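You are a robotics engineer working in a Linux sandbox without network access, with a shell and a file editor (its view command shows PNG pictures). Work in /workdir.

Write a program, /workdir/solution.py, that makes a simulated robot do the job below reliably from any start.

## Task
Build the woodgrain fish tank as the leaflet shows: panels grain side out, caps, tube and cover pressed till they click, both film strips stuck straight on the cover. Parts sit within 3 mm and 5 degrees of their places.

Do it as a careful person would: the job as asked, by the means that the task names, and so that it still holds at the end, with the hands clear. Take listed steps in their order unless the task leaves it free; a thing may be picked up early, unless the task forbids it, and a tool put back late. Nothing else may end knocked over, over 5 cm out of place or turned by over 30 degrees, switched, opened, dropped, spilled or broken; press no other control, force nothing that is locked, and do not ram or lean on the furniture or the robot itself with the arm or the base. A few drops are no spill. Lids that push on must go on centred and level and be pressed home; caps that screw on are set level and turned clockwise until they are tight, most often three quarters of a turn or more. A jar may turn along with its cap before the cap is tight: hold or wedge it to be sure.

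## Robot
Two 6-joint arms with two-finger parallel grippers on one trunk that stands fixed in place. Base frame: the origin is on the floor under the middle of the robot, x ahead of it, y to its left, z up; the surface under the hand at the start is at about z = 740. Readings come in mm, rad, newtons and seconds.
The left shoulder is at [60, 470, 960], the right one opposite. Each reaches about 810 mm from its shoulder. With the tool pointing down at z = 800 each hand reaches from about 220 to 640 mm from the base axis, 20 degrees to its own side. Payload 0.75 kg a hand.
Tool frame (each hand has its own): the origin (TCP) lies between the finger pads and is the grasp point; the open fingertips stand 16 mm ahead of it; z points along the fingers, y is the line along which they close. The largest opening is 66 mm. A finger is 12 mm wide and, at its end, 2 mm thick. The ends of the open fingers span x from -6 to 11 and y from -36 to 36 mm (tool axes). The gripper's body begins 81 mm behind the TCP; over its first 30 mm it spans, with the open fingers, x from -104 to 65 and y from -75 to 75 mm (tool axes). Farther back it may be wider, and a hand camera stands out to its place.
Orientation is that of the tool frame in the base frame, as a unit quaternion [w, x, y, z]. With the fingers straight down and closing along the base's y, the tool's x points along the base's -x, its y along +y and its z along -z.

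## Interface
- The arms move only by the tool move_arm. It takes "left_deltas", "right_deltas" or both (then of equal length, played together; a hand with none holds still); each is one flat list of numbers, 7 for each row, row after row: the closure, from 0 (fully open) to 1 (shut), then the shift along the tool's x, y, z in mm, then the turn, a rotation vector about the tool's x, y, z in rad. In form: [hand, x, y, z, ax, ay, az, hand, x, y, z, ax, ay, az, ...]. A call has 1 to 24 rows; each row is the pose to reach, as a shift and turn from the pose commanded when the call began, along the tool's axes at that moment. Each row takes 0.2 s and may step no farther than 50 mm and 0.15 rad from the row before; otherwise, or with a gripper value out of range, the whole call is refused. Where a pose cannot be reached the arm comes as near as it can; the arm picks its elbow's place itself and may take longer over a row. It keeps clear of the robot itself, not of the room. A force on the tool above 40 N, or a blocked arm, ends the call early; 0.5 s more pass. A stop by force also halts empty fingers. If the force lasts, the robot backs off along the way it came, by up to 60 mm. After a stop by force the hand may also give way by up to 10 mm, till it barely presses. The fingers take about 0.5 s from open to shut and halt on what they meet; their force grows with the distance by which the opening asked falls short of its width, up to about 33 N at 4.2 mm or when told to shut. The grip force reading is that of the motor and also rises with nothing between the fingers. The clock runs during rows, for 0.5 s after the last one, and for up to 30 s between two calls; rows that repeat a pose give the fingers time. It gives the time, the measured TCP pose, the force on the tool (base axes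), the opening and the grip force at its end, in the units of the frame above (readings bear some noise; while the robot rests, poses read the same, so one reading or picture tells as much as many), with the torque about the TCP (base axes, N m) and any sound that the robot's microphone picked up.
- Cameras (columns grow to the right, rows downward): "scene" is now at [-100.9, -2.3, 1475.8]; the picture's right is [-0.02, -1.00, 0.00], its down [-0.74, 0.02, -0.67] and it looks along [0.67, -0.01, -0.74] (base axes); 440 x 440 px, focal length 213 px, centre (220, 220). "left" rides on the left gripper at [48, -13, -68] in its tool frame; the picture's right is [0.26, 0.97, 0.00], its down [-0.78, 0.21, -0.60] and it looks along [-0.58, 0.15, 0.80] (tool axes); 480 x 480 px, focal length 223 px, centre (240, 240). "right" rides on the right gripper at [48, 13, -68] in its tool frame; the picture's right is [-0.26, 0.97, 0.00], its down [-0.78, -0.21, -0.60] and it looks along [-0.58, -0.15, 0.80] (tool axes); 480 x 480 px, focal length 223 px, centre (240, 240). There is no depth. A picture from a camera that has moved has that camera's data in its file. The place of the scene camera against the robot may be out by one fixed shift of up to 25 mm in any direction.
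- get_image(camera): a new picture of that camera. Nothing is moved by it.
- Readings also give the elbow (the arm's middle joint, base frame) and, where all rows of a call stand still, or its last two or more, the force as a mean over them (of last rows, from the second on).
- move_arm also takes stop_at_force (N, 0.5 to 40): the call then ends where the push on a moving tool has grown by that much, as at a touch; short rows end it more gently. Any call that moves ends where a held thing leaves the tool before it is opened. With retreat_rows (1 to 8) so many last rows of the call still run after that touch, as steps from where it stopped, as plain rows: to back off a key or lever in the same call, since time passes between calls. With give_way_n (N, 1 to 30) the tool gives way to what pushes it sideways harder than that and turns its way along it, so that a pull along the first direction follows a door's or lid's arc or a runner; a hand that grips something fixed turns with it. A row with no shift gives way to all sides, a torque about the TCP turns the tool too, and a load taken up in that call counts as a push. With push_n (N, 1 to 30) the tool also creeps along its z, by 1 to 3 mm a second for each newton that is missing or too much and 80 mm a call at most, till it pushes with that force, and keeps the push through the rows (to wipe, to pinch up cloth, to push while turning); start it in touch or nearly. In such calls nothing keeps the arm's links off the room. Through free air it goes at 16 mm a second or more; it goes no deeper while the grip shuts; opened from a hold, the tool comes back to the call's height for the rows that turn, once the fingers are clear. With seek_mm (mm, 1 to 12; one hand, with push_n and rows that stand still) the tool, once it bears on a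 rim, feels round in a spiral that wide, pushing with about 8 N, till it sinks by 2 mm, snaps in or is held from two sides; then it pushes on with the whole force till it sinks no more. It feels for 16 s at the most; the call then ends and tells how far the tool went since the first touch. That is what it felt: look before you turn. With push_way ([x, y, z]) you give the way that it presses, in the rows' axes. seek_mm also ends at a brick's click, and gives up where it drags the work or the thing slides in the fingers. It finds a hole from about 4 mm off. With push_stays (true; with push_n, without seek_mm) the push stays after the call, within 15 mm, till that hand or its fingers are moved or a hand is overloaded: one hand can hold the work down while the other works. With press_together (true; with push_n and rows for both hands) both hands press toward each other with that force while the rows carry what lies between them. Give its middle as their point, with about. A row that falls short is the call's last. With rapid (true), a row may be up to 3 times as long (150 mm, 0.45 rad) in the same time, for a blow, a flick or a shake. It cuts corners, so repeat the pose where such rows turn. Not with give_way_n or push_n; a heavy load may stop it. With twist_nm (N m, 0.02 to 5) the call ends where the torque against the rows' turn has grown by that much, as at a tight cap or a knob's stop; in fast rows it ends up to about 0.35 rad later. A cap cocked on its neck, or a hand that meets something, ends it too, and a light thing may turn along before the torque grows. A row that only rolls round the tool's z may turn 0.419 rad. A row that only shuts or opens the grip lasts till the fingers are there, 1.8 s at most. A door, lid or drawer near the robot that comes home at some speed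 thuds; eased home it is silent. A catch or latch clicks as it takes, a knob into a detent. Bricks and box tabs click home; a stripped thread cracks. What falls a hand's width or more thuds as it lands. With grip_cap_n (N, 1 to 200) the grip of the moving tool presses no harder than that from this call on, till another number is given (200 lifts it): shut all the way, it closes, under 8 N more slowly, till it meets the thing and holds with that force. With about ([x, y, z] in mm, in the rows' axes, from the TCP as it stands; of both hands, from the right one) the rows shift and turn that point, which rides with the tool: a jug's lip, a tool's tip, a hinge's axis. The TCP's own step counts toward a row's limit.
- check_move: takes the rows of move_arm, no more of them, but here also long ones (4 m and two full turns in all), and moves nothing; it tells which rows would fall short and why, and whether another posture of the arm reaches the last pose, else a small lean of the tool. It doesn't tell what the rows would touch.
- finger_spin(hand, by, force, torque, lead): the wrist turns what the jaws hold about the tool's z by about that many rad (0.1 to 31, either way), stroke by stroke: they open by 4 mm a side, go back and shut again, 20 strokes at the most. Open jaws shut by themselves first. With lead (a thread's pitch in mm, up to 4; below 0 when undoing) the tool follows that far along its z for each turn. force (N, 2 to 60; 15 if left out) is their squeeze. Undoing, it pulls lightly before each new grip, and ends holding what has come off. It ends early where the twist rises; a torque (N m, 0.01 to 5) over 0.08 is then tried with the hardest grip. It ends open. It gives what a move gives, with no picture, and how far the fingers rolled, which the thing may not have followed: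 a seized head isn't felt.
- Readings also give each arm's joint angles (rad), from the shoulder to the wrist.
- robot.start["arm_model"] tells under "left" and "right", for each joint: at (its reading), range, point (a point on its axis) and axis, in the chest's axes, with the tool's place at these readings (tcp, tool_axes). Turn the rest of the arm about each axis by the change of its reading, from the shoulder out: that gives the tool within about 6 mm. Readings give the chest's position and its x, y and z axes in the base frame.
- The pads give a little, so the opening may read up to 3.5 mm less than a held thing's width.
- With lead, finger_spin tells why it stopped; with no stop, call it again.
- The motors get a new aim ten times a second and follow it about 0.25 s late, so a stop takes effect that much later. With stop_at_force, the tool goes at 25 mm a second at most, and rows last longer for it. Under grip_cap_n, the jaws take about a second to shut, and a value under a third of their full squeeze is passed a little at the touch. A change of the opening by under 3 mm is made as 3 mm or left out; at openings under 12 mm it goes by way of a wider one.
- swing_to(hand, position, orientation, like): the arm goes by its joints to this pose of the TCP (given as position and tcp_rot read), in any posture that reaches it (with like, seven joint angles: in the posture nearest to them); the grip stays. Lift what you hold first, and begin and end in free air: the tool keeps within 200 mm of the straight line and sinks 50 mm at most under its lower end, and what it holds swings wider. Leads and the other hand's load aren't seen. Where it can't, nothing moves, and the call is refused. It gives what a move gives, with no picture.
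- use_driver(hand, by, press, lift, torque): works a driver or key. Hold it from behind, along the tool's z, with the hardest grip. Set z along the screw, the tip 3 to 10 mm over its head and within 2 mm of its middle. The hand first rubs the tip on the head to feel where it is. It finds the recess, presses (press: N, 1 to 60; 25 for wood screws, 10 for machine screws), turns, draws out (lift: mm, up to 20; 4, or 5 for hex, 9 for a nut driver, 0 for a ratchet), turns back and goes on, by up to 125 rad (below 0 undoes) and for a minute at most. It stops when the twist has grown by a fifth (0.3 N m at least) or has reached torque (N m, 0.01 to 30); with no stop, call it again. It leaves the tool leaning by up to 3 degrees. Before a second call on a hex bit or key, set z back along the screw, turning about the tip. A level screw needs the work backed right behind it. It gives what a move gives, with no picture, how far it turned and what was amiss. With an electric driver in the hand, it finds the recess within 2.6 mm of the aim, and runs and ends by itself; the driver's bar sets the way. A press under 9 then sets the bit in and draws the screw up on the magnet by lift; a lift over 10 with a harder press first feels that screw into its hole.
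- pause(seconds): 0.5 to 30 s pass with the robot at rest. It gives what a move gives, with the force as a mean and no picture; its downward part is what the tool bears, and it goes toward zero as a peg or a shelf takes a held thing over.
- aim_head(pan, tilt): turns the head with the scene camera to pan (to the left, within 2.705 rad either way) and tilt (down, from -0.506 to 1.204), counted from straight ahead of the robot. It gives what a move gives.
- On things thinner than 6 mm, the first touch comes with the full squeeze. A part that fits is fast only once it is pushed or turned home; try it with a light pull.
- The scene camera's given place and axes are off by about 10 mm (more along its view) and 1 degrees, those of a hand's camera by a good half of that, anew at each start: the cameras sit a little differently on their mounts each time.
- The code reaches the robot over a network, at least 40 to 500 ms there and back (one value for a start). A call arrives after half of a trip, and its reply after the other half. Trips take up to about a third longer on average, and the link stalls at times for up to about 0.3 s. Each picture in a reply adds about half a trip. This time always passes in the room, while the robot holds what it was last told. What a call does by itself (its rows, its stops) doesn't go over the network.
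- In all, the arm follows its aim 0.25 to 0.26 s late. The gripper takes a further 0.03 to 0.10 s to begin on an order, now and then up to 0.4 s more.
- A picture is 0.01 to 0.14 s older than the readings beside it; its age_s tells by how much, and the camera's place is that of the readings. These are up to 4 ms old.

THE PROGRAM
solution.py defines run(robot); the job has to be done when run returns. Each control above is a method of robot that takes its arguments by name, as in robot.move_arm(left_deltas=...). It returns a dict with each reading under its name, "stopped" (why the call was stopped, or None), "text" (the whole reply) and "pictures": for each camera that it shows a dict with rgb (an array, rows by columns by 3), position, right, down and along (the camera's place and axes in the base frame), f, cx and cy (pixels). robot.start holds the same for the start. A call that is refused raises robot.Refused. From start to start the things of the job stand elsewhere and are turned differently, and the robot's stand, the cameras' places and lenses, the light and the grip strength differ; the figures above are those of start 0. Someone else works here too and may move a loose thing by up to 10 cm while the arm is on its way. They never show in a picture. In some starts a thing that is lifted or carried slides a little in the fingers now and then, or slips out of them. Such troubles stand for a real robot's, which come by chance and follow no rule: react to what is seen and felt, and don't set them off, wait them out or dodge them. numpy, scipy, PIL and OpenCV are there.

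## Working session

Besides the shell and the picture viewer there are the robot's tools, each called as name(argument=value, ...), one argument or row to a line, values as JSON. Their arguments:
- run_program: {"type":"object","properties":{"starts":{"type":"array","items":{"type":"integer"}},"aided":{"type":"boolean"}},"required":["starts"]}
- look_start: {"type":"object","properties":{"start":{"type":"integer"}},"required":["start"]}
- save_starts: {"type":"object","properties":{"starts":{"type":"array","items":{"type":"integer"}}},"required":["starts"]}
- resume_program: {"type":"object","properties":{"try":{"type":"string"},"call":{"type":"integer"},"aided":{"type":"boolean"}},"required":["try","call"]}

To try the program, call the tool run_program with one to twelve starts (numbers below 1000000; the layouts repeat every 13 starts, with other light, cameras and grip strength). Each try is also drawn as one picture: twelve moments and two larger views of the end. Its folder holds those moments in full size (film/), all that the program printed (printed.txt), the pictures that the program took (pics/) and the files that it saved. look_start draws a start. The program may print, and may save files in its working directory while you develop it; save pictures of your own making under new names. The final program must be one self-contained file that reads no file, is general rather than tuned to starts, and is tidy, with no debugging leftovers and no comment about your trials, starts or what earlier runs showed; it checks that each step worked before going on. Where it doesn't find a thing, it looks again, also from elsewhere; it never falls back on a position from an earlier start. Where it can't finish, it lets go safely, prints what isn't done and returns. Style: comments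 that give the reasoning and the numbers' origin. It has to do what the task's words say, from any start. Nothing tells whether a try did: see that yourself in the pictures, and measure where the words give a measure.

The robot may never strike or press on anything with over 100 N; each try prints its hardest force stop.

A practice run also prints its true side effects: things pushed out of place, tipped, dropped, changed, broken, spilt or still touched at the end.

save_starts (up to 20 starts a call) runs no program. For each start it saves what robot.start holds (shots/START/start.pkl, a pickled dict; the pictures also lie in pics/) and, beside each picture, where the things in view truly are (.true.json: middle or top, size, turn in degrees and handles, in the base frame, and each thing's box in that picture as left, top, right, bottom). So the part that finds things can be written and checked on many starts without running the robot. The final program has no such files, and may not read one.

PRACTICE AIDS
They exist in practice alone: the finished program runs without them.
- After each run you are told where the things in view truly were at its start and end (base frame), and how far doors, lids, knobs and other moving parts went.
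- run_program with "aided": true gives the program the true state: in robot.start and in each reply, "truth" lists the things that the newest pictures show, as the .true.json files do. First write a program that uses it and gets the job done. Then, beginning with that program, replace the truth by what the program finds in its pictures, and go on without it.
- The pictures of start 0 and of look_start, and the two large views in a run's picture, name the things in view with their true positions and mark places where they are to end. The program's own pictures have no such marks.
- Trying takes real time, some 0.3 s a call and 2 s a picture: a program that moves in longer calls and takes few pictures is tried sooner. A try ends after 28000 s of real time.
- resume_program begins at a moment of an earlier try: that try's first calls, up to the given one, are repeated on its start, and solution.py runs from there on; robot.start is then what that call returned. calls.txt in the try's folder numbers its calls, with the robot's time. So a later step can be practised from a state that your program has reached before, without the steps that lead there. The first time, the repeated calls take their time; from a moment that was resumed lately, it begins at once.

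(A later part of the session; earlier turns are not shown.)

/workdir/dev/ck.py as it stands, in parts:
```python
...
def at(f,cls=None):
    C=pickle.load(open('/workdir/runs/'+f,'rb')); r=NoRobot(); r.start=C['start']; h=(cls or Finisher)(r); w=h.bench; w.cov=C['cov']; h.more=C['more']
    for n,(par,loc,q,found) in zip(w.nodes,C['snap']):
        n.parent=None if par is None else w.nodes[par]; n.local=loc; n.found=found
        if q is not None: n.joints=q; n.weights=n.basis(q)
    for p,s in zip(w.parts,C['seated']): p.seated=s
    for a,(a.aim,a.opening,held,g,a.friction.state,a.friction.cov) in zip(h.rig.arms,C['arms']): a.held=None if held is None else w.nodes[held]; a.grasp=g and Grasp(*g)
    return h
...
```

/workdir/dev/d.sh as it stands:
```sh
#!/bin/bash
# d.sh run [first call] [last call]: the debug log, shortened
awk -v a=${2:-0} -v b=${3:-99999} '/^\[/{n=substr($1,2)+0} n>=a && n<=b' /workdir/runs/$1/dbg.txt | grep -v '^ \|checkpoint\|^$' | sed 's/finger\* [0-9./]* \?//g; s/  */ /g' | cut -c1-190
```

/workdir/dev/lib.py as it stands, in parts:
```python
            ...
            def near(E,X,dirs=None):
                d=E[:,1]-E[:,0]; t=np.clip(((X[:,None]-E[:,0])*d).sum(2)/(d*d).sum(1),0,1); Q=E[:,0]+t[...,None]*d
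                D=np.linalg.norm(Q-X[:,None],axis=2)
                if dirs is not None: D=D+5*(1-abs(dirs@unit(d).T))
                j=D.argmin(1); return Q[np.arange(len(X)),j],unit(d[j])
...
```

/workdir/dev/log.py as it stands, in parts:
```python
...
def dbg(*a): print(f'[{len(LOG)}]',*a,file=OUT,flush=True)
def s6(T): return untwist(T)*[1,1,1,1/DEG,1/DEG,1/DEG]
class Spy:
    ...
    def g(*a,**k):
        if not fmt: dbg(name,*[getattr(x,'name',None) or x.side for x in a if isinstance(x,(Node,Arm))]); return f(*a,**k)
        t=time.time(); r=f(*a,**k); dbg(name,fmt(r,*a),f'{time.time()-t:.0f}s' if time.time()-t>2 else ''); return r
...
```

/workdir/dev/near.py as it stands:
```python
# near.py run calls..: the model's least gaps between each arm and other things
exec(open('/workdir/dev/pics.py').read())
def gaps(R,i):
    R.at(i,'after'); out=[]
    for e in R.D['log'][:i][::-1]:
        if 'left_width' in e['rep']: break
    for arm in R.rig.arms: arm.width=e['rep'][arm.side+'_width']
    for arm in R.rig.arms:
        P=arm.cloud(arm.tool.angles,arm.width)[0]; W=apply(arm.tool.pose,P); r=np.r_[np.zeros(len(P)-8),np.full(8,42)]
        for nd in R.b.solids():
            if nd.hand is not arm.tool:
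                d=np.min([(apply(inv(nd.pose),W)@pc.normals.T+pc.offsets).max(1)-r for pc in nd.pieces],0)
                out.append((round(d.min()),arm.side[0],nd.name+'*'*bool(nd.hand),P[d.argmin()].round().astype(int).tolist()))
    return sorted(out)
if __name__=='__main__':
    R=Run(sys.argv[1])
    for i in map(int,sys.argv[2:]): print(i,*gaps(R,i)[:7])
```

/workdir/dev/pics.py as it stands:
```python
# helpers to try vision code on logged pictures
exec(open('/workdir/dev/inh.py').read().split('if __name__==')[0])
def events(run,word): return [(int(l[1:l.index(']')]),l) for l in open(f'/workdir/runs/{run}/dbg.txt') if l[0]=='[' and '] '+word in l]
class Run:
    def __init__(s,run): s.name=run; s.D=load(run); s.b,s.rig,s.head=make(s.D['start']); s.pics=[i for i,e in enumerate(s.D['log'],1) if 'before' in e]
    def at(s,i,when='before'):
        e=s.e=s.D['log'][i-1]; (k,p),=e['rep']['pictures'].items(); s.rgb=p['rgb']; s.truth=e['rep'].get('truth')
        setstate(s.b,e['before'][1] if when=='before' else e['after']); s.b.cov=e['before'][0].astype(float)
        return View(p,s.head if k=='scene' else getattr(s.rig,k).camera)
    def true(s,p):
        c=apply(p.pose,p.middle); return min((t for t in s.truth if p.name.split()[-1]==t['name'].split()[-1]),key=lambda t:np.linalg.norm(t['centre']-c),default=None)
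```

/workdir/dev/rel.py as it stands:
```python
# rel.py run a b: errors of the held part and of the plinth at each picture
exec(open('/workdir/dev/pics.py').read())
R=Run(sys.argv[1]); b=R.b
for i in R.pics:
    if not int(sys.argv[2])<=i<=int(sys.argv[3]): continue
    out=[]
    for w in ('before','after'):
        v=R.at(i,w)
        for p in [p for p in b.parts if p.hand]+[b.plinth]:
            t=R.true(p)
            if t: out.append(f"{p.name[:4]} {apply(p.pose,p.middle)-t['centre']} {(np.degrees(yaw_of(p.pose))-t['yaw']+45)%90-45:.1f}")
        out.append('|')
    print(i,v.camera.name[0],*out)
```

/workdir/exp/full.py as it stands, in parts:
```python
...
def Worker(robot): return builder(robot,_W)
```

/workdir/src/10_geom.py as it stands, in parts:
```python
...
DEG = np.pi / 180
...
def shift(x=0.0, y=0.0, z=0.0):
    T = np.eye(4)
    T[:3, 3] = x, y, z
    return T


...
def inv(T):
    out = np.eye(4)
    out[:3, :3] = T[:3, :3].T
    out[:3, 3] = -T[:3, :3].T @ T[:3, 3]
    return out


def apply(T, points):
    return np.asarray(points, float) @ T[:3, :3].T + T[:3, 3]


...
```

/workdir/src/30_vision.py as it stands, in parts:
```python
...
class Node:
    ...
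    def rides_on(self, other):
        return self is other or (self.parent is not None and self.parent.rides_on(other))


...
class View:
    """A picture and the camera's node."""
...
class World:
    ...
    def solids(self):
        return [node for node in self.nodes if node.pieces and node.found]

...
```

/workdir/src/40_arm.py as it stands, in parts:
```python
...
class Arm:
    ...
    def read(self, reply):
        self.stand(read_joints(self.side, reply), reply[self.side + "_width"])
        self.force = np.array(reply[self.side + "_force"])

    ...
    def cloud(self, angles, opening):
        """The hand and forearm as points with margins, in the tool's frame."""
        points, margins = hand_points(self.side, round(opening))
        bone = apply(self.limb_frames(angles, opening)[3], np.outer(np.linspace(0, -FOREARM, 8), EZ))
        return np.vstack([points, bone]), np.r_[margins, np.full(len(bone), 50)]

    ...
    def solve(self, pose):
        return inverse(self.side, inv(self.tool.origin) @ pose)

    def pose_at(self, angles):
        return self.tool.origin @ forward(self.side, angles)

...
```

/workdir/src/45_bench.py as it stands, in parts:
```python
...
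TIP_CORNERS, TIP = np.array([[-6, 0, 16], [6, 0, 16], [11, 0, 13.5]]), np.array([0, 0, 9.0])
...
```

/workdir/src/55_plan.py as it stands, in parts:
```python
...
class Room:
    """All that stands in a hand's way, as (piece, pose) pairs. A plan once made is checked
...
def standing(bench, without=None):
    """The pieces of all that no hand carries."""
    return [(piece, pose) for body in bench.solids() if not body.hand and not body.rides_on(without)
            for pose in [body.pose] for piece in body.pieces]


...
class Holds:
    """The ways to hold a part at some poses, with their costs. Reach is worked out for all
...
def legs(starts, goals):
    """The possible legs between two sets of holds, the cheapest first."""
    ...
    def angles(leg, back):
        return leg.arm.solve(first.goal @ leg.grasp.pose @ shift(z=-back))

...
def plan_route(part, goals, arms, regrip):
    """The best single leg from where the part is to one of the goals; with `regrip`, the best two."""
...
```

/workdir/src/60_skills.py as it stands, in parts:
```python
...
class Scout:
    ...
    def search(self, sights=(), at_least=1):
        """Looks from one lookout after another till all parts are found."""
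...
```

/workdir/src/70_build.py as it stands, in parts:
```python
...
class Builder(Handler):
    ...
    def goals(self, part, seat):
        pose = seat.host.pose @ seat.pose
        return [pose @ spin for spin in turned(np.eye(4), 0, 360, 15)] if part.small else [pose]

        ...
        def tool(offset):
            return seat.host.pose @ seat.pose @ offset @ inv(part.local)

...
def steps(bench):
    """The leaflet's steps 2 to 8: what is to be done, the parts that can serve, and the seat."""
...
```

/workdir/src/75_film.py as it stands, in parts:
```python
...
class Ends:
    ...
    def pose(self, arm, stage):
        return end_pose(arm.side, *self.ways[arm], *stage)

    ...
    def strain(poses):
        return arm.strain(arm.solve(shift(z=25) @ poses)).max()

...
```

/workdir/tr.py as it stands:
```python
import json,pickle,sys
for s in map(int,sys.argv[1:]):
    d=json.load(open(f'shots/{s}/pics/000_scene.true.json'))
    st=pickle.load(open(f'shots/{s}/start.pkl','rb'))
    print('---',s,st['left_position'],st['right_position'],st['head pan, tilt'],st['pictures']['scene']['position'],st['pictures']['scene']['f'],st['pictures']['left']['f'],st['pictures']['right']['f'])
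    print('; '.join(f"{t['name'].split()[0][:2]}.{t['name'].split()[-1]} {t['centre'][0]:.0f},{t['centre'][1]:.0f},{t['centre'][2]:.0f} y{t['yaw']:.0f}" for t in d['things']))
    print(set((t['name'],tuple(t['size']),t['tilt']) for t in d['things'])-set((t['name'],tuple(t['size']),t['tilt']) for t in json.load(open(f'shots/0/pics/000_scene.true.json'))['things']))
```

```bash
cd /workdir && cat dev/ck.py | head -30; cat > dev/w.py <<'EOF'
# a dry worker in the state after a logged picture
exec(open('/workdir/dev/near.py').read().split("if __name__")[0])
def worker(run,i,now=None):
    R=Run(run); R.at(max(p for p in R.pics if p<=i),'after'); h=Worker.__new__(Worker); h.bench,h.rig,h.head,h.R=R.b,R.rig,R.head,R
    h.lenses={a:View(R.D['start']['pictures'][a.side],a.camera) for a in R.rig.arms}
    e=next(e for e in R.D['log'][:now or i][::-1] if 'left_width' in e['rep'])
    for a in R.rig.arms:
        a.read(e['rep']); a.aim=a.tool.joints
        for p in R.b.parts:
            if p.parent is a.tool: a.held=p; a.grasp=min(p.grasps,key=lambda g:np.abs(g.pose-inv(p.local)).sum())
    for p in R.b.parts: p.seated=p is not R.b.plinth and p.rides_on(R.b.plinth)
    return h
def why(h,arm,q,opening=None):
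    P,M=arm.cloud(q,opening or arm.width); W=apply(arm.pose_at(q),P); out=[]
    for nd in h.bench.solids():
        if nd.hand is not arm.tool:
            f=lambda W:np.min([(apply(inv(nd.pose),W)@pc.normals.T+pc.offsets).max(1) for pc in nd.pieces],0)
            d=f(W)-M; out.append((round(d.min(),1),nd.name,P[d.argmin()].round().astype(int).tolist()))
            if arm.held: out.append((round(f(apply(arm.pose_at(q)@arm.held.local,arm.held.skin)).min(),1),nd.name,'held'))
    return [(float(a),b,c) for a,b,c in sorted(out,key=lambda o:o[0])[:3]]
EOF
cat > /tmp/t.py <<'EOF'
exec(open('/workdir/dev/w.py').read())
h=worker('032_start62',84); b=h.bench
for a in h.rig.arms:
    print(a.side,a.tool.angles.round(2).tolist(),a.tool.pose[:3,3],a.strain(a.tool.angles),why(h,a,a.tool.angles))
p=[p for p in b.panels[2:] if not p.seated][0]; seat=list(steps(b))[1][2]
r=plan_route(p,h.goals(p,seat),h.rig.arms,True); l=r[0]
q=l.arm.solve(shift(z=p.rise)@p.pose@l.grasp.pose); print(q.round(2).tolist(),why(h,l.arm,q,66))
for d in (0.02,0.05,0.1,0.25): print(why(h,l.arm,q-[0,d,0,0,0,0],66))
print(s6(p.local),[s6(x.local) for x in b.panels])
h=worker('032_start64',102); b=h.bench
for a in h.rig.arms:
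    print(a.side,a.tool.angles.round(2).tolist(),a.tool.pose[:3,3],a.strain(a.tool.angles),why(h,a,a.tool.angles))
EOF
python3 /tmp/t.py
```

```text
# offline: h=at('018_start7/ck393.pkl')
exec(open('/workdir/dev/fake.py').read())
np.set_printoptions(precision=1,suppress=True,linewidth=200)
class NoRobot:
    Refused=KeyError
def at(f,cls=None):
    C=pickle.load(open('/workdir/runs/'+f,'rb')); r=NoRobot(); r.start=C['start']; h=(cls or Finisher)(r); w=h.bench; w.cov=C['cov']; h.more=C['more']
    for n,(par,loc,q,found) in zip(w.nodes,C['snap']):
        n.parent=None if par is None else w.nodes[par]; n.local=loc; n.found=found
        if q is not None: n.joints=q; n.weights=n.basis(q)
    for p,s in zip(w.parts,C['seated']): p.seated=s
    for a,(a.aim,a.opening,held,g,a.friction.state,a.friction.cov) in zip(h.rig.arms,C['arms']): a.held=None if held is None else w.nodes[held]; a.grasp=g and Grasp(*g)
    return h
def hits(b,arm,pose,opening,skip=()):
    q=arm.solve(pose); P,M=arm.cloud(q,opening); out=[f'{float(arm.strain(q)):.1f}']
    for nd in b.solids():
        if not nd.hand and nd not in skip:
            R=Room([(pc,nd.pose) for pc in nd.pieces])
            if not R.admits(pose,P,M): out.append((nd.name,next(p.round().astype(int).tolist() for p,m in zip(P,M) if not R.admits(pose,[p],m))))
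    return out
left [0.6, 1.01, 0.75, 0.46, 1.14, -1.13] [533.2  46.4 840.8] 0.5811886763687328 [(28.3, 'long panel', [10, -33, 14]), (53.2, 'plinth', [65, -2, -63]), (68.1, 'tank', [65, -26, -88])]
right [0.1, -0.3, 1.9, 0.01, 1.53, -0.0] [ 328.8 -445.1 1056.5] 0.023446000684315568 [(190.0, 'platform', [6, -33, 16]), (261.6, 'tube', [-4, -33, 16]), (261.6, 'cover', [6, -33, 16])]
[-0.26, 0.54, 1.92, 1.02, 1.34, -2.39] [(-4.3, 'tank', [1, 49, -23]), (41.6, 'long panel', [10, 33, 14]), (44.1, 'short panel', [10, -33, 14])]
[(-3.9, 'tank', [9, 47, -17]), (48.0, 'long panel', [10, -33, 14]), (50.4, 'short panel', [10, -33, 14])]
[(-3.8, 'tank', [15, 46, -13]), (50.0, 'long panel', [65, -26, -63]), (59.8, 'short panel', [10, -33, 14])]
[(7.0, 'tank', [10, 33, 14]), (61.6, 'long panel', [65, -26, -63]), (75.7, 'short panel', [10, -33, 14])]
[(56.1, 'tank', [10, -33, 14]), (111.2, 'short panel', [65, -26, -63]), (115.8, 'long panel', [65, -26, -63])]
[57.3  0.6  8.3  0.   3.8  0.3] [array([-57.4,   0.1,   7.9,  -0. ,  -3.7,   0. ]), array([-19. ,   0.2,   8. ,  -0. ,  -0.1,   0.1]), array([ 67.1,   0. ,   7.9,  -0.2,  -0.1, 179.9]), array([57.3,  0.6,  8.3,  0. ,  3.8,  0.3])]
left [0.95, 0.72, 0.97, -0.42, 1.26, -0.81] [462.   44.4 935.2] 0.06515944614033148 [(79.8, 'long panel', [10, 33, 14]), (82.0, 'palm', [-104, 42, -100]), (95.9, 'finger', [-87, 23, -100])]
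right [0.46, 1.1, 0.65, 0.8, 1.15, 1.77] [581.9 -64.6 850.7] 1.2101269921008797 [(13.7, 'plinth', 'held'), (41.9, 'plinth', [-6, 2, 0]), (56.2, 'tank', 'held')]
```

```bash
cd /workdir && cat > /tmp/t.py <<'EOF'
exec(open('/workdir/dev/w.py').read())
h=worker('032_start64',53); b=h.bench
p=b.panels[2]; seat=list(steps(b))[0][2]
print(b.plinth.pose[:3,3],[a.tool.local[:6]/DEG for a in h.rig.arms])
base=b.plinth.local.copy()
for dy in (-40,-20,0,20,40,60):
  b.plinth.local=shift(0,dy)@base
  room=Room(standing(b,p))
  for a in h.rig.arms:
    H=Holds(p,[(a,g) for g in p.grasps],h.goals(p,seat),room)
    print(dy,a.side[0],*[f'| {l.cost:.1f} y{apply(l.grasp.pose,TIP)[1]:.0f} t{np.degrees(np.arcsin(l.grasp.pose[1,2])):.0f} s{a.strain(a.solve(shift(z=62)@l.goal@l.grasp.pose)):.1f} {why(h,a,a.solve(l.goal@l.grasp.pose),16)[0][:2]}' for l in itertools.islice(legs(H,H),3)])
EOF
python3 /tmp/t.py; grep -h -A3 "===== 2 " runs/029*/dbg.txt runs/032*/dbg.txt | grep "plan_route long panel [lr]" | cut -c28-170 | uniq | head -30
```

```text
[511.7  15.5 748.2] [array([-0.1,  0.1,  0.5, -0.7, -0.3,  0.5]), array([-0.6,  0.6, -0.1,  2.3, -0.2, -2.8])]
-40 l
-40 r | 3.2 y60 t-45 s0.4 (1.5, 'plinth') | 3.3 y60 t-45 s0.4 (3.7, 'plinth') | 3.4 y75 t-38 s0.4 (1.9, 'plinth')
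-20 l | 8.6 y-60 t38 s1.5 (0.5, 'tank')
-20 r | 4.2 y60 t-45 s0.7 (1.5, 'plinth') | 4.3 y60 t-45 s0.7 (3.7, 'plinth') | 4.4 y75 t-38 s0.8 (1.9, 'plinth')
0 l
0 r | 6.8 y75 t-38 s1.8 (1.9, 'plinth')
20 l
20 r
40 l | 7.7 y0 t38 s1.5 (0.5, 'tank')
40 r
60 l
60 r
left 2.1 at [  0. -51.  36.] dir [ 0.   0.7 -0.7] to [573.  16. 757.] 
left 0.9 at [  0. -20.  35.] dir [ 0.   0.6 -0.8] to [530.  16. 756.] 
left 2.9 at [  0. -76.  36.] dir [ 0.   0.1 -1. ] to [530.  16. 756.] 
left 0.7 at [ 0. -5. 35.] dir [ 0.   0.6 -0.8] to [526.  30. 756.] 
left 1.9 at [  0. -61.  36.] dir [ 0.   0.1 -1. ] to [526.  30. 756.] 
left 1.0 at [  0. -20.  36.] dir [ 0.   0.5 -0.9] to [523.  14. 758.] 
left 2.3 at [  0. -76.  36.] dir [ 0.   0.1 -1. ] to [523.  14. 758.] 
left 3.2 at [  0. -66.  36.] dir [ 0.   0.7 -0.7] to [584.  14. 757.] 
left 0.7 at [ 0. -5. 35.] dir [ 0.   0.6 -0.8] to [525.  30. 755.] 
left 1.9 at [  0. -61.  36.] dir [ 0.   0.1 -1. ] to [525.  30. 755.] 
left 3.3 at [  0. -36.  36.] dir [ 0.   0.7 -0.7] to [579.   3. 758.] 
left 0.5 at [  0. -20.  36.] dir [ 0.   0.5 -0.9] to [528.  60. 757.] 
left 1.2 at [  0. -46.  36.] dir [ 0.   0.1 -1. ] to [528.  60. 757.] 
left 5.2 at [  0. -50.  36.] dir [ 0.   0.6 -0.8] to [580.   2. 758.] 
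left 2.0 at [  0. -20.  36.] dir [ 0.   0.5 -0.9] to [527.  61. 755.] 
left 2.6 at [  0. -46.  36.] dir [ 0.   0.1 -1. ] to [527.  61. 755.] 
left 2.0 at [  0. -20.  36.] dir [ 0.   0.5 -0.9] to [517.  36. 756.] 
left 2.8 at [  0. -46.  36.] dir [ 0.   0.1 -1. ] to [517.  36. 756.] 
left 1.6 at [ 0. -2. 36.] dir [ 0.   0.3 -1. ] to [380.  80. 950.] + right 2.9 at [ 0. 66. 36.] dir [ 0.  -0.7 -0.7] to [582.  12. 758.] 3s
left 2.4 at [  0. -34.  36.] dir [ 0.   0.5 -0.9] to [531.  31. 755.] 
left 3.7 at [  0. -61.  36.] dir [ 0.   0.1 -1. ] to [531.  31. 755.] 
left 3.7 at [  0. -50.  36.] dir [ 0.   0.6 -0.8] to [574.  17. 757.] 
left 5.4 at [  0. -66.  36.] dir [ 0.   0.7 -0.7] to [574.  17. 757.] 
left 2.4 at [  0. -34.  36.] dir [ 0.   0.5 -0.9] to [534.  22. 757.] 
left 3.9 at [  0. -76.  36.] dir [ 0.   0.1 -1. ] to [534.  22. 757.] 
left 2.6 at [  0. -34.  36.] dir [ 0.   0.5 -0.9] to [531.  12. 756.] 
left 5.3 at [  0. -76.  36.] dir [ 0.   0.1 -1. ] to [531.  12. 756.] 
left 2.3 at [  0. -34.  36.] dir [ 0.   0.5 -0.9] to [533.  37. 757.] 
left 3.3 at [  0. -61.  36.] dir [ 0.   0.1 -1. ] to [533.  37. 757.] 
left 0.2 at [  0. -16.  36.] dir [ 0.   0.1 -1. ] to [380.  80. 950.] + right 4.4 at [ 0. 80. 35.] dir [ 0.  -0.6 -0.8] to [579.  16. 756.] 
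```

```bash
cd /workdir && python3 dev/near.py 032_start64 85 93 101; grep -n -A14 "def finger_shape" src/25_parts.py; grep -n -A16 "def plinth_shape" src/25_parts.py; cat dev/ov.py | head -30; python3 dev/ov.py 032_start64 2 480 85 85-
```

```text
85 (3, 'r', 'plinth', [-14, 5, -28]) (30, 'r', 'board', [-6, 2, 16]) (39, 'r', 'table', [-6, 2, 16]) (44, 'r', 'cover', [-104, -42, -100]) (48, 'r', 'hood', [-104, 42, -126]) (56, 'r', 'cap', [-23, 30, -45]) (77, 'r', 'film strip', [-30, -75, -81])
93 (3, 'r', 'plinth', [-10, 5, -24]) (30, 'r', 'board', [-6, 2, 16]) (39, 'r', 'table', [-6, 2, 16]) (44, 'r', 'cover', [-104, -42, -100]) (47, 'r', 'hood', [-104, 42, -126]) (56, 'r', 'cap', [-23, 30, -45]) (78, 'r', 'film strip', [-30, -75, -81])
101 (3, 'r', 'plinth', [-14, 5, -28]) (30, 'r', 'board', [-6, 2, 16]) (39, 'r', 'table', [-6, 2, 16]) (46, 'r', 'cover', [-104, -42, -100]) (47, 'r', 'hood', [-104, 42, -126]) (56, 'r', 'cap', [-23, 30, -45]) (79, 'r', 'film strip', [-30, -75, -81])
5:def finger_shape(sign):
6-    """A finger, from its gripping face. The pad can't be seen, and the root only hides things."""
7-    blade = [(x, y, 13.5) for x in (-0.4, 9.9) for y in (0.1, 0.4)]
8-    blade += [(-22, 5.9, -48.1), (-22, 25, -48.1), (19.5, 6.2, -36.1), (19.5, 23.3, -36.1)]
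9-    root = [(x, y, z) for x, z in ((19, -34), (26, -42), (28, -50), (25, -58), (-23, -45), (-25, -90), (18, -90))
10-            for y in (4.5, 24.5 if z > -40 else 29)]
11-    return [Piece(np.array(blade) * [1, sign, 1], "dark side"),
12-            box(span(6), (0, 2 * sign), (0, 16), "unknown", glass=True),
13-            Piece(np.array(root) * [1, sign, 1], "unknown", edges=False)]
14-
15-
16-def palm_shape(side):
17-    """The fingers' rail, the motor, the block on the back, the camera and the wrist."""
18-    blocks = (((-30, 29), span(75), (-118, -81)), ((-27, 30), span(20), (-165, -118)),
19-              ((-104, -27), span(42), (-152, -100)), ((38, 65), span(12, -14 * SIDE[side]), (-88, -63)))
90:def plinth_shape():
91-    """A floor and four posts, each with a peg and with two grooves, 6 mm wide and deep."""
92-    pieces = [box(span(75), span(115), (0, FLOOR), BLACK, 1.0)]
93-    for x, y in POSTS:
94-        for xs, ys in ((span(6), span(6)), ((-6, -3), (-12, 6)), ((3, 6), (-12, 6)),
95-                       ((-12, 6), (-6, -3)), ((-12, 6), (3, 6))):
96-            pieces.append(box(x + np.sign(x) * np.array(xs), y + np.sign(y) * np.array(ys),
97-                              (FLOOR - 1, POST_TOP), BLACK, 1.0))
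98-        pieces.append(lathe([(2.9, 47), (2.9, 55), (2, 56)], BLACK, shift(x, y), 12))
99-    return pieces
100-
101-
102-def tank_shape():
103-    """Only the black rim shows reliably; the glass is there to be kept clear of."""
104-    walls = [wall for s in (-1, 1) for wall in (((s * 60, s * 57), span(100)), (span(60), (s * 100, s * 97)))]
105-    return ([box(*wall, (110, 120), "dark side") for wall in walls]
106-            + [box(*wall, (0, 110), "unknown", glass=True) for wall in walls])
# ov.py run cols size call[:name[:half]][-] ...   pictures with the fitted edges ('-' at the end: without)
exec(open('/workdir/dev/replay.py').read())
def setstate(b,snap):
    N=[n for n in b.nodes if len(snap)==len(b.nodes) or n is not b.platform]
    for n,(par,loc,q,found) in zip(N,snap):
        n.parent=None if par is None else N[par]; n.local=loc; n.found=found
        if q is not None: n.joints=q; n.weights=n.basis(q)
if __name__=="__main__":
  os.system("rm -f /workdir/v/a.png")
  D=load(sys.argv[1]); b,rig,head=make(D['start']); ims=[]; size=int(sys.argv[3])
  for a in sys.argv[4:]:
    plain=a.endswith('-'); i,*z=a.rstrip('-').split(':'); e=D['log'][int(i)-1]; (k,p),=e['rep']['pictures'].items()
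    v=View(p,head if k=='scene' else getattr(rig,k).camera); setstate(b,e['after'] if 'after' in e else next(l['after'] for l in D['log'][int(i)::-1] if 'after' in l))
    B=[f for a_ in rig.arms for f in a_.fingers]+b.bodies(); crop=None; w=v.size
    if z:
        w=2*int(z[-1])
        if len(z)==3: u=[int(z[0]),int(z[1])]
        else:
            X=getattr(rig,z[0]).tool.pose[:3,3] if z[0] in SIDE else [apply(q.pose,q.middle) for q in b.parts if (q.hand if z[0]=='held' else z[0] in q.name)][0]
            u=v.pixels(apply(inv(v.camera.pose),X)); u=u if k=='scene' else v.size-1-u
        crop=(*u,w)
    ims.append(overlay(b,v,p['rgb'],[] if plain else B,size/w,crop,flip=k!='scene',text=f'{i} {k[0]}')[:size,:size])
  sheet(ims,int(sys.argv[2]))
```

```bash
cd /workdir && python3 dev/ov.py 032_start64 2 480 85:right:60 85:right:60-
```

```text
(no output)
```

View /workdir/v/a.png

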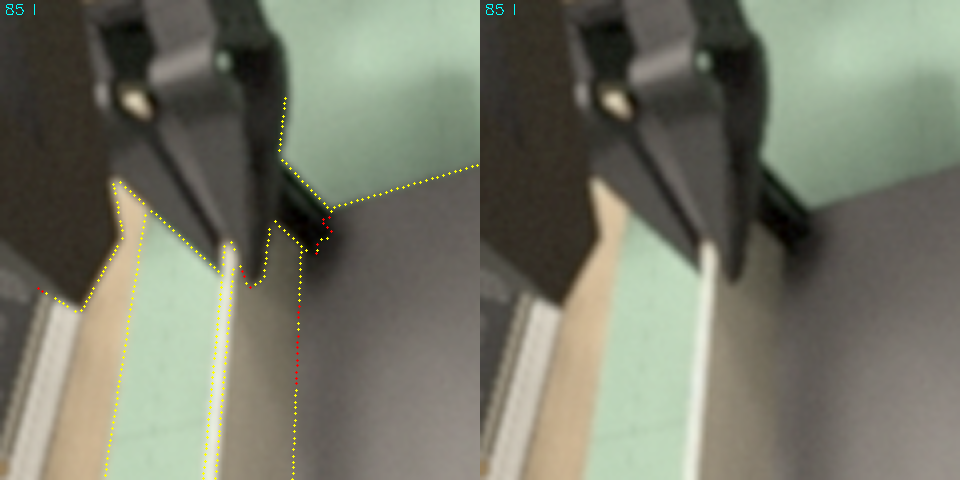

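```bash
cd /workdir && dev/d.sh 032_start61 40 72 | grep -v "look" | uniq | cut -c1-170;  dev/d.sh 032_start61 108 172 | uniq | cut -c1-170
```

```text
[40] ===== 2 advance long panel clock None
[40] plan_route long panel left 2.4 at [ 0. -34. 36.] dir [ 0. 0.5 -0.9] to [534. 22. 757.] 
[40] plan_route long panel left 3.9 at [ 0. -76. 36.] dir [ 0. 0.1 -1. ] to [534. 22. 757.] 
[40] pick long panel left
[46] clasp True width 2.8 off [-0.4 0. -0.3 0. -0.1 0. ] 
[48] plan_route long panel left 0.6 at [ -0. -35. 36.] dir [ 0. 0.5 -0.9] to [533. 22. 756.] 
[48] insert left
[59] height 42.2 at [-3.2 -0.2 36.3 -3.3 1.1 -0.7] +-1.2 
[64] height 39.1 at [-0.8 0.4 36.1 -1.7 0.9 -0.2] +-1.2 
[69] height 42.0 at [-3.8 -0.4 35.2 -3.8 0.9 -0.7] +-1.2 
[69] TROUBLE the long panel won't go home
[69] plan_route long panel left 2.0 at [ -0. -36. 35.] dir [ 0. 0.6 -0.8] to [533. 21. 757.] 
[69] insert left
[108] push 3 tip [399. 17.8 788.4] force [ 2.4 -3.9 2.5] 
[109] look r 0.88/383 long panel* 0.76/103 short panel 0.65/17
[109] height 1.2 at [-0.9 0.1 1.1 -0. 0.5 -0.2] +-0.9 
[110] push 0.15 tip [398.4 17.9 788.3] force [-3.8 4. 0.2] 3s
[113] look r 0.88/425
[113] SEATED [-0.4 -0. 0.1 0. 0.2 -0.3]
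[113] ===== 4 advance short panel clock None
[113] plan_route short panel 
[113] plan_route short panel left 0.5 at [ 0. -20. 35.] dir [ 0. 0.6 -0.8] to [380. 80. 950.] + right 0.5 at [ 0. 34. 36.] dir [ 0. -0.5 -0.9] to [470. -87. 757.] 3s
[113] plan_route short panel left 0.6 at [ 0. -34. 36.] dir [ 0. 0.5 -0.9] to [380. -80. 950.] + right 0.5 at [ 0. 20. 35.] dir [ 0. -0.6 -0.8] to [470. -87. 757.] 3s
[113] pick short panel left
[117] look l 0.92/597 film strip 0.50/16
[121] clasp True width 2.8 off [-0.5 0. 1.1 0. 0. 0. ] 2s
[123] look l 0.89/473 short panel* 0.75/192
[123] plan_route short panel 
[123] plan_route short panel left 0.2 at [ -0. -22. 38.] dir [ 0. 0.6 -0.8] to [380. 80. 950.] + right 0.5 at [ 0. 34. 36.] dir [ 0. -0.5 -0.9] to [469. -88. 758.] 
[123] hand_over
[127] look r 0.97/595 short panel* 0.98/57
[132] clasp True width 2.8 off [-2.2 0. -3.1 0. -0.2 0. ] 2s
[135] plan_route short panel right 0.3 at [ 0. 35. 32.] dir [ 0. -0.5 -0.9] to [469. -88. 757.] 
[135] insert right
[137] look r 0.98/528 short panel* 0.93/40
[140] look l 0.96/426 short panel* 0.88/17
[142] look r 0.86/535 cover 0.56/71 short panel* 1.00/34
[143] look l 0.97/431 short panel* 0.83/23
[143] TROUBLE the short panel has turned in the fingers
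[143] plan_route short panel right 0.3 at [-0. 35. 32.] dir [ 0. -0.5 -0.8] to [469. -88. 757.] 
[143] insert right
[146] look r 0.93/546 short panel* 0.97/39
[148] look l 0.97/441 short panel* 0.86/36
[150] look r 0.86/534 cover 0.63/78 short panel* 1.00/33
[151] look l 0.96/431 short panel* 0.90/31
[154] look l 0.97/438 short panel* 0.96/51
[154] height 30.1 at [-0.1 0.4 25.6 4.3 0.1 0.5] +-1.0 
[156] push 3 tip [437.9 -88.7 787. ] force [-1.7 -2.2 11.3] 3s
[157] look l 0.97/359 short panel* 1.00/24
[157] height 4.8 at [ 0. -0.7 4.7 0.1 -0.2 -0.3] +-1.4 
[159] look r 0.97/459 short panel* 0.97/36
[160] look l 0.97/446 short panel* 0.97/39
[160] TROUBLE the short panel has turned in the fingers
[161] plan_route short panel right 0.3 at [-0. 36. 32.] dir [-0. -0.6 -0.8] to [468. -89. 757.] 
[161] insert right
[164] look r 0.93/478 short panel* 1.00/38
[166] look l 0.98/679 short panel* 0.99/69
[168] look r 0.91/482 cover 0.62/76 short panel* 1.00/38
[169] look l 0.98/672 short panel* 1.00/63
[169] TROUBLE the short panel has turned in the fingers
[169] plan_route short panel right 0.3 at [-0. 35. 32.] dir [ 0. -0.6 -0.8] to [468. -89. 757.] 
[169] insert right
[172] look r 0.92/502 cover 0.59/75 short panel* 1.00/38
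```

```bash
cd /workdir && dev/d.sh 032_start58 540 610 | grep -v "push 4\|push 6" | uniq | cut -c1-150 | awk '!s[$0]++' | head -70; python3 dev/rel.py 032_start58 556 580
```

```text
[540] push 12 tip [ 434. -108.5 808.9] force [ 5.6 5.8 13.9] 2s
[541] push 16 tip [ 434. -108.6 808.9] force [ 2.7 1.7 15.6] 3s
[542] look l 0.94/525 cap* 1.00/6
[542] height 0.9 at [-0. -1. 0.8 -1.1 -0.3 0.7] +-1.1 
[543] push 0.15 tip [ 434. -108.1 809.2] force [1.4 1. 4.7] 3s
[546] look l 0.94/575
[546] SEATED [ 0.3 -0.1 1.6 0. 0.4 0. ]
[546] press_home cap
[550] look r 0.94/688
[554] push 3 tip [ 433.2 -109.9 823.9] force [-2.1 -1.7 1.7] 
[555] push 8 tip [ 433. -110.2 823.4] force [ 3.2 2.5 11.9] 
[556] push 12 tip [ 433.1 -110.4 823.1] force [ 1.5 1.8 16.4] 2s
[557] push 16 tip [ 433.2 -110.7 822.9] force [ 0.1 -0.1 17.5] 2s
[558] >> None | heard: snap
[558] push 20 tip [ 433.1 -110.6 821.9] force [ 3.5 3.9 22. ] 2s
[559] push 0.15 tip [ 433.6 -110. 822.4] force [-2.8 -1.7 5.1] 2s
[561] look r 0.92/514 hood 0.69/13 long panel 0.52/48
[561] ===== 10 advance tank clock None
[561] plan_route tank left 0.2 at [-58. 3. 109.] dir [ 0. -0.4 -0.9] to [501. 1. 759.] 
[561] pick tank left
[564] look l 0.94/566
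[569] clasp True width 2.7 off [-0.1 0. -1.2 0. 0.1 0. ] 
[571] look l 0.92/346 tank* 1.00/97
[571] plan_route tank left 0.1 at [-58. 3. 107.] dir [ 0. -0.4 -0.9] to [500. 1. 759.] 
[571] insert left
[573] look l 0.86/492 plinth 0.31/32 tank* 1.00/22 long panel 0.49/51 cap 0.00/12
[577] look r 0.94/654 tank* 1.00/153 long panel 0.56/9 cap 0.56/9
[579] look l 0.84/417 plinth 0.31/35 tank* 1.00/18 long panel 0.46/52 cap 0.64/11
[580] look r 0.94/658 tank* 1.00/149
[582] look r 0.92/640 tank* 0.97/143 long panel 0.11/9
[582] height 44.3 at [-3. 6.5 32.7 6.5 -0.3 -1. ] +-0.8 
[584] height 23.6 at [-4.6 -7.6 23.3 -0.1 -0.1 -1.3] +-1.3 
[585] look r 0.90/660 tank* 0.89/157 long panel 0.12/8 cap 0.60/10
[585] height 39.1 at [-2.8 8.6 24.5 8.1 -0.6 -1.8] +-1.0 
[587] look l 0.82/294 plinth 0.37/19 cover 0.56/25 tank* 0.56/43
[588] look r 0.93/646 tank* 0.98/149 long panel 0.56/9 cap 0.00/9
[590] look r 0.93/688 tank* 0.97/167 long panel 0.12/8
[590] height 39.6 at [-1. 1. 33. 3.5 -0.4 -0. ] +-0.8 
[592] height 30.9 at [-2.7 -8.7 29.3 -0.5 -0.7 -0.8] +-1.3 
[593] look r 0.94/668 tank* 0.97/164 long panel 0.25/8
[593] height 41.6 at [-1.6 1.4 31. 5.5 -1.1 -0. ] +-0.9 
[595] look l 0.83/383 plinth 0.51/45 cover 0.54/39 tank* 0.00/0 long panel 0.58/31 cap 0.67/12
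[596] look r 0.94/649 tank* 1.00/146 long panel 0.22/9 cap 0.50/8
[598] look r 0.93/669 tank* 0.96/165 long panel 0.22/9
[598] height 40.2 at [ 1.1 2.2 34.6 3. -0.3 -0.2] +-0.8 
[600] height 31.7 at [-2.6 -2.7 30.6 0.2 -0.6 -0.8] +-1.2 
[601] look r 0.94/647 tank* 0.99/150 long panel 0.20/10
[601] height 41.4 at [-2.4 5.2 30.9 5.5 -0.8 -1.4] +-0.9 
[601] TROUBLE the tank won't go home
[601] plan_route tank left 0.1 at [-59. 9. 106.] dir [ 0. -0.9 -0.5] to [499. 3. 759.] 
[601] put_aside left
[601] plan_route tank left 0.1 at [-59. 9. 106.] dir [ 0. -0.9 -0.5] to [572. 282. 751.] 
[601] set_down left
[603] TROUBLE no clear way
[603] plan_route tank left 0.1 at [-59. 9. 106.] dir [ 0. -0.9 -0.5] to [499. 3. 759.] 
[603] put_aside left
[603] plan_route tank left 0.1 at [-59. 9. 106.] dir [ 0. -0.9 -0.5] to [572. 282. 751.] 
[603] set_down left
[603] ===== 11 retire clock 1095.1
[603] ===== 12 retire clock 1095.1
561 r plin [-0.8  1.6  2. ] 0.0 | plin [-0.5  1.7  2. ] -0.0 |
564 l plin [-0.5  1.7  2. ] -0.0 | plin [-0.9  1.7  2.2] 0.1 |
571 l tank [-1.8  2.9  3. ] 0.0 plin [-0.9  1.7  2.2] 0.1 | tank [-2.1  4.2  3.7] 0.5 plin [-0.9  1.7  2.2] 0.1 |
573 l tank [-0.6  3.5  3.8] 0.4 plin [-0.9  1.7  2.2] 0.1 | tank [-0.8  3.   4.1] 0.3 plin [-0.9  1.7  2.1] 0.1 |
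577 r tank [-1.5  2.7  4.1] 0.1 plin [-0.9  1.7  2.1] 0.1 | tank [-2.2  0.7  2.7] -0.1 plin [-0.9  1.7  2.2] 0.1 |
579 l tank [-1.8  1.5  2.4] 0.2 plin [-0.9  1.7  2.2] 0.1 | tank [-2.   1.5  2.4] 0.2 plin [-0.8  1.7  2.1] 0.1 |
580 r tank [-2.   1.5  2.4] 0.2 plin [-0.8  1.7  2.1] 0.1 | tank [-1.7  1.4  2.5] 0.3 plin [-0.8  1.7  2.2] 0.1 |
```

```bash
cd /workdir && cat > dev/hh.py <<'EOF'
# hh.py step-name runs..: heights (and x, y, roll) seen in a step
import re,glob,sys,numpy as np
for f in sum((sorted(glob.glob(f'/workdir/runs/{a}*/dbg.txt')) for a in sys.argv[2:]),[]):
    on=False; out=[]; last=''
    for l in open(f):
        if '=====' in l: on=sys.argv[1] in l; on and out and out.append('||')
        m=re.search(r'height ([-\d.]+) at \[(.*?)\]',l)
        if on and m:
            v=np.array(m[2].split(),float); h=float(m[1])
            out.append('r' if 'look' not in last else f'{h:.0f}'+(f'({v[0]:.0f},{v[1]:.0f},{v[3]:.0f})' if h>36 else ''))
        if on and 'TROUBLE' in l: out.append('!')
        last=l
    if out: print(f[14:25],*out[:24])
EOF
python3 dev/hh.py tank 02 03; sed -n 1,12p dev/tr.py; python3 dev/tr.py 032_start58 tank 579 601; python3 dev/tr.py 032_start58 plinth 579 583
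```

```text
026_start40 28 0 r
026_start41 28 0 r
026_start42 27 0 r
026_start43 29 1 r
027_start2/ 30 3 r
027_start45 27 2 r
027_start47 25 1 r
027_start48 30 0 r
027_start49 27 -0 r
027_start50 28 1 r
027_start7/ 29 -0 r
029_start47 26 -0
029_start49 27 -0
029_start50 29 0
029_start52 28 0
029_start53 25 -0
029_start54 31 -0
029_start55 ! 42(-0,4,4) r 43(-3,9,10) 30 0
032_start56 27 -0
032_start57 41(-1,5,5) r 41(-4,6,8) 40(-0,5,4) r 42(-3,7,8) 29 -0
032_start58 44(-3,6,6) r 39(-3,9,8) 40(-1,1,4) r 42(-2,1,6) 40(1,2,3) r 41(-2,5,6) ! ! ! ! ! ! ! !
032_start59 27 -0
032_start60 29 2
032_start63 28 0
032_start65 33 -0
032_start66 27 0
# tr.py run name [a b]: changes of the true poses of things with that name
import sys,pickle,numpy as np
D=pickle.load(open(f'/workdir/runs/{sys.argv[1]}/log.pkl','rb')); seen=[]
a,b=(map(int,sys.argv[3:5]) if len(sys.argv)>3 else (0,9999))
for i,e in enumerate(D['log'],1):
    if e['name']!='get_image' or i>b: continue
    for t in e['rep'].get('truth') or []:
        if sys.argv[2] in t['name']:
            v=np.r_[t['centre'],t['tilt']/2]
            if not any(np.abs(v-s).max()<2.5 for s in seen):
                seen.append(v)
                if i>=a: print(i,t['name'][-12:],*map(int,t['centre']),'yaw',int(t['yaw']),'tilt',t['tilt'])
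579 l clear tank 501 2 876 yaw -89 tilt 0
582 l clear tank 499 -1 849 yaw -90 tilt 7
585 l clear tank 498 -2 841 yaw -91 tilt 10
587 l clear tank 499 0 869 yaw -88 tilt 3
598 l clear tank 502 1 852 yaw -89 tilt 3
```

```bash
cd /workdir && dev/d.sh 032_start55 215 505 | grep -v "push 4\|push 6\|look\|push 0.15\|push 8\|push 12\|push 20\|push 24\|push 28" | uniq | cut -c1-130 | awk '!s[$0]++' | head -100; python3 dev/tr.py 032_start55 plinth
```

```text
[217] SEATED [ 0.2 -0.1 -0. 0.1 0. 0.3]
[217] ===== 6 advance cap clock None
[217] plan_route cap 
[217] plan_route cap left 1.2 at [ 2. -0. 19.] dir [-0.3 0. -1. ] to [579. 108. 797.] 
[217] pick cap left
[222] inspect cap left
[229] find cap True [-111. 86. -0. 0. 0. 2.] 
[229] plan_route cap 
[229] plan_route cap left 0.5 at [ 1. 5. 19.] dir [-0.2 -0.6 -0.8] to [579. 108. 798.] 
[229] pick cap left
[237] clasp True width 15.0 off [-0.5 0. -1.4 0. 0.1 -0. ] 
[239] plan_route cap left 0.3 at [ 1. 5. 17.] dir [-0.2 -0.6 -0.8] to [580. 108. 798.] 
[239] insert left
[249] height 2.8 at [ 0.5 -0.5 2.8 0.1 0.2 0.3] +-1.1 
[250] push 3 tip [579.4 108.8 811.2] force [ 0.7 -2.1 7.9] 2s
[253] >> None | heard: snap
[253] push 16 tip [579.4 108.7 809.8] force [ 7.2 -5.9 15.7] 2s
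[257] SEATED [ 0.3 -0.6 0.2 0. 0. 0. ]
[257] ===== 7 advance cap clock None
[257] plan_route cap right 0.5 at [-3. -1. 19.] dir [ 0.4 0.1 -0.9] to [ 582. -107. 798.] 
[257] plan_route cap right 0.4 at [ 1. -3. 19.] dir [-0.1 0.4 -0.9] to [ 582. -107. 798.] 
[257] plan_route cap right 0.5 at [-2. -3. 19.] dir [ 0.2 0.3 -0.9] to [ 582. -107. 798.] 
[257] pick cap right
[264] clasp True width 14.6 off [ 0.8 0. 0. -0. -0. -0. ] 
[266] plan_route cap right 0.3 at [ 1. -3. 19.] dir [-0.1 0.4 -0.9] to [ 582. -107. 798.] 
[266] insert right
[276] height 8.0 at [-0.6 0.7 8. 0.2 0.1 -0.1] +-0.8 
[278] height 2.5 at [ 0.8 -2.2 2.5 -0.6 0.2 -0.1] +-0.9 
[279] height 2.1 at [ 0.3 -0.4 2. -0.8 0.2 0.2] +-1.0 
[280] push 3 tip [ 580.4 -107.9 811.7] force [0.3 0.6 7.7] 2s
[283] push 16 tip [ 580.1 -108.3 811.5] force [11.5 7.3 14.9] 2s
[284] height 1.9 at [ 0.2 -0.4 1.7 -1.3 0.5 0.1] +-1.0 
[288] SEATED [ 0.3 0. 1.4 -0. 0.3 -0. ]
[288] press_home cap
[298] push 3 tip [ 576. -109.3 823.1] force [-0.2 0.3 4.2] 
[301] push 16 tip [ 574.4 -110.6 822.6] force [-1.6 -1.3 14. ] 
[306] TROUBLE the cap won't click
[306] plan_route cap right 0.5 at [ 0. -4. 19.] dir [ 0. 0.5 -0.9] to [ 580. -108. 798.] 
[306] pick cap right
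[313] clasp True width 15.0 off [0.9 0. 0.2 0. 0. 0. ] 3s
[315] plan_route cap right 0.2 at [ 0. -4. 20.] dir [-0. 0.5 -0.9] to [ 580. -108. 798.] 
[315] insert right
[324] height 2.7 at [ 0.1 -0.2 2.6 -0.4 0. 0. ] +-1.2 
[325] push 3 tip [ 580. -108.3 812.5] force [-0.3 -0.8 9.2] 3s
[328] push 16 tip [ 579.9 -108.8 812.6] force [ 5.5 3.4 17.1] 
[329] height 2.4 at [ 0.5 -0.3 2.2 -0.8 0.3 -0.3] +-1.3 
[333] SEATED [ 0.3 0.2 1. -0. 0.2 -0. ]
[333] press_home cap
[344] push 3 tip [ 574.2 -110. 823.6] force [-2.1 -2.5 5.1] 
[347] push 16 tip [ 571.7 -111.7 823.1] force [-1.8 -1.7 13.7] 
[350] TROUBLE the cap won't click
[350] plan_route cap right 0.5 at [ 0. -4. 19.] dir [ 0. 0.5 -0.9] to [ 580. -108. 799.] 
[350] pick cap right
[353] inspect cap right
[361] find cap True [ 85. -114. 48. 0. -0. 1.] 
[361] plan_route cap right 0.5 at [-3. -2. 19.] dir [ 0.3 0.2 -0.9] to [ 580. -108. 799.] 
[361] pick cap right
[368] clasp True width 14.5 off [3. 0. 1.2 0. 0.3 0. ] 2s
[370] plan_route cap right 0.2 at [-1. -1. 21.] dir [ 0.3 0.2 -0.9] to [ 580. -108. 799.] 
[370] insert right
[379] height 4.9 at [-0. -0.3 4.9 -0.2 -0.1 0.2] +-1.0 
[380] push 3 tip [ 580.7 -108.4 813.1] force [4. 2.3 6.4] 2s
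[383] push 16 tip [ 580.5 -108.8 813. ] force [10.5 6.7 15.1] 3s
[384] height 1.7 at [-0.2 -0.7 1.7 -0.1 -0.3 0.5] +-1.2 
[388] SEATED [ 0. -0.1 0.4 0. -0.1 -0. ]
[388] press_home cap
[397] push 3 tip [ 575. -110.8 823.5] force [ 5.9 3.4 11.3] 
[400] push 16 tip [ 574.8 -111.9 821.7] force [ 3.8 1.9 16.6] 2s
[404] >> None | heard: snap
[404] push 32 tip [ 574.1 -112.6 821.2] force [14. 8.3 23.2] 
[406] >> stopped in row 3 (right hand): the held thing left the tool; the commanded pose is now the measured one | 
[406] TROUBLE stopped on the way
[407] press_home cap
[416] push 3 tip [ 575.5 -111.6 824.9] force [-2.1 -0.7 1.3] 
[420] TROUBLE the cap won't click
[420] plan_route cap right 0.4 at [-3. -2. 19.] dir [ 0.3 0.2 -0.9] to [ 578. -110. 799.] 
[420] pick cap right
[427] clasp True width 14.5 off [-0.3 0. 1.3 -0. 0.3 0. ] 
[429] search
[430] >> stopped in row 8 (right hand): the held thing left the tool; the commanded pose is now the measured one | 
[430] TROUBLE stopped on the way
[431] search
[443] find plinth True [ 76. -168. 20. -5. 4. -23.] 5s
[443] find cap False [ 98. -174. -0. 0. 0. 8.] 4s
[443] find cap False [ 67. -282. 237. 3. -3. -14.] 4s
[443] find cap False [ 66. -139. -0. 0. 1. 2.] 5s
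[461] find cap True [ 102. -290. 76. -0. 0. 7.] 2s
[461] find cap False [ 67. -282. 237. 3. -3. -14.] 5s
[461] find cap False [ 67. -139. -0. 0. 1. 2.] 4s
[461] press_home cap
[468] push 3 tip [ 596.1 -283.6 846.4] force [-0.3 -0.1 1.8] 3s
[472] TROUBLE the cap won't click
[473] search
[485] find cap True [ 93. -289. 76. -0. -0. 0.] 
[485] find cap False [ 66. -139. -0. 0. 1. 2.] 3s
[503] find cap False [ 66. -139. -0. 0. 1. 2.] 3s
[503] TROUBLE no hand can take it there
[503] search
3  tank plinth 546 25 777 yaw -81 tilt 0
42  tank plinth 512 -4 777 yaw -89 tilt 0
370  tank plinth 512 -7 777 yaw -90 tilt 0
429  tank plinth 511 -12 794 yaw -92 tilt 7
433  tank plinth 572 -166 797 yaw -112 tilt 7
```

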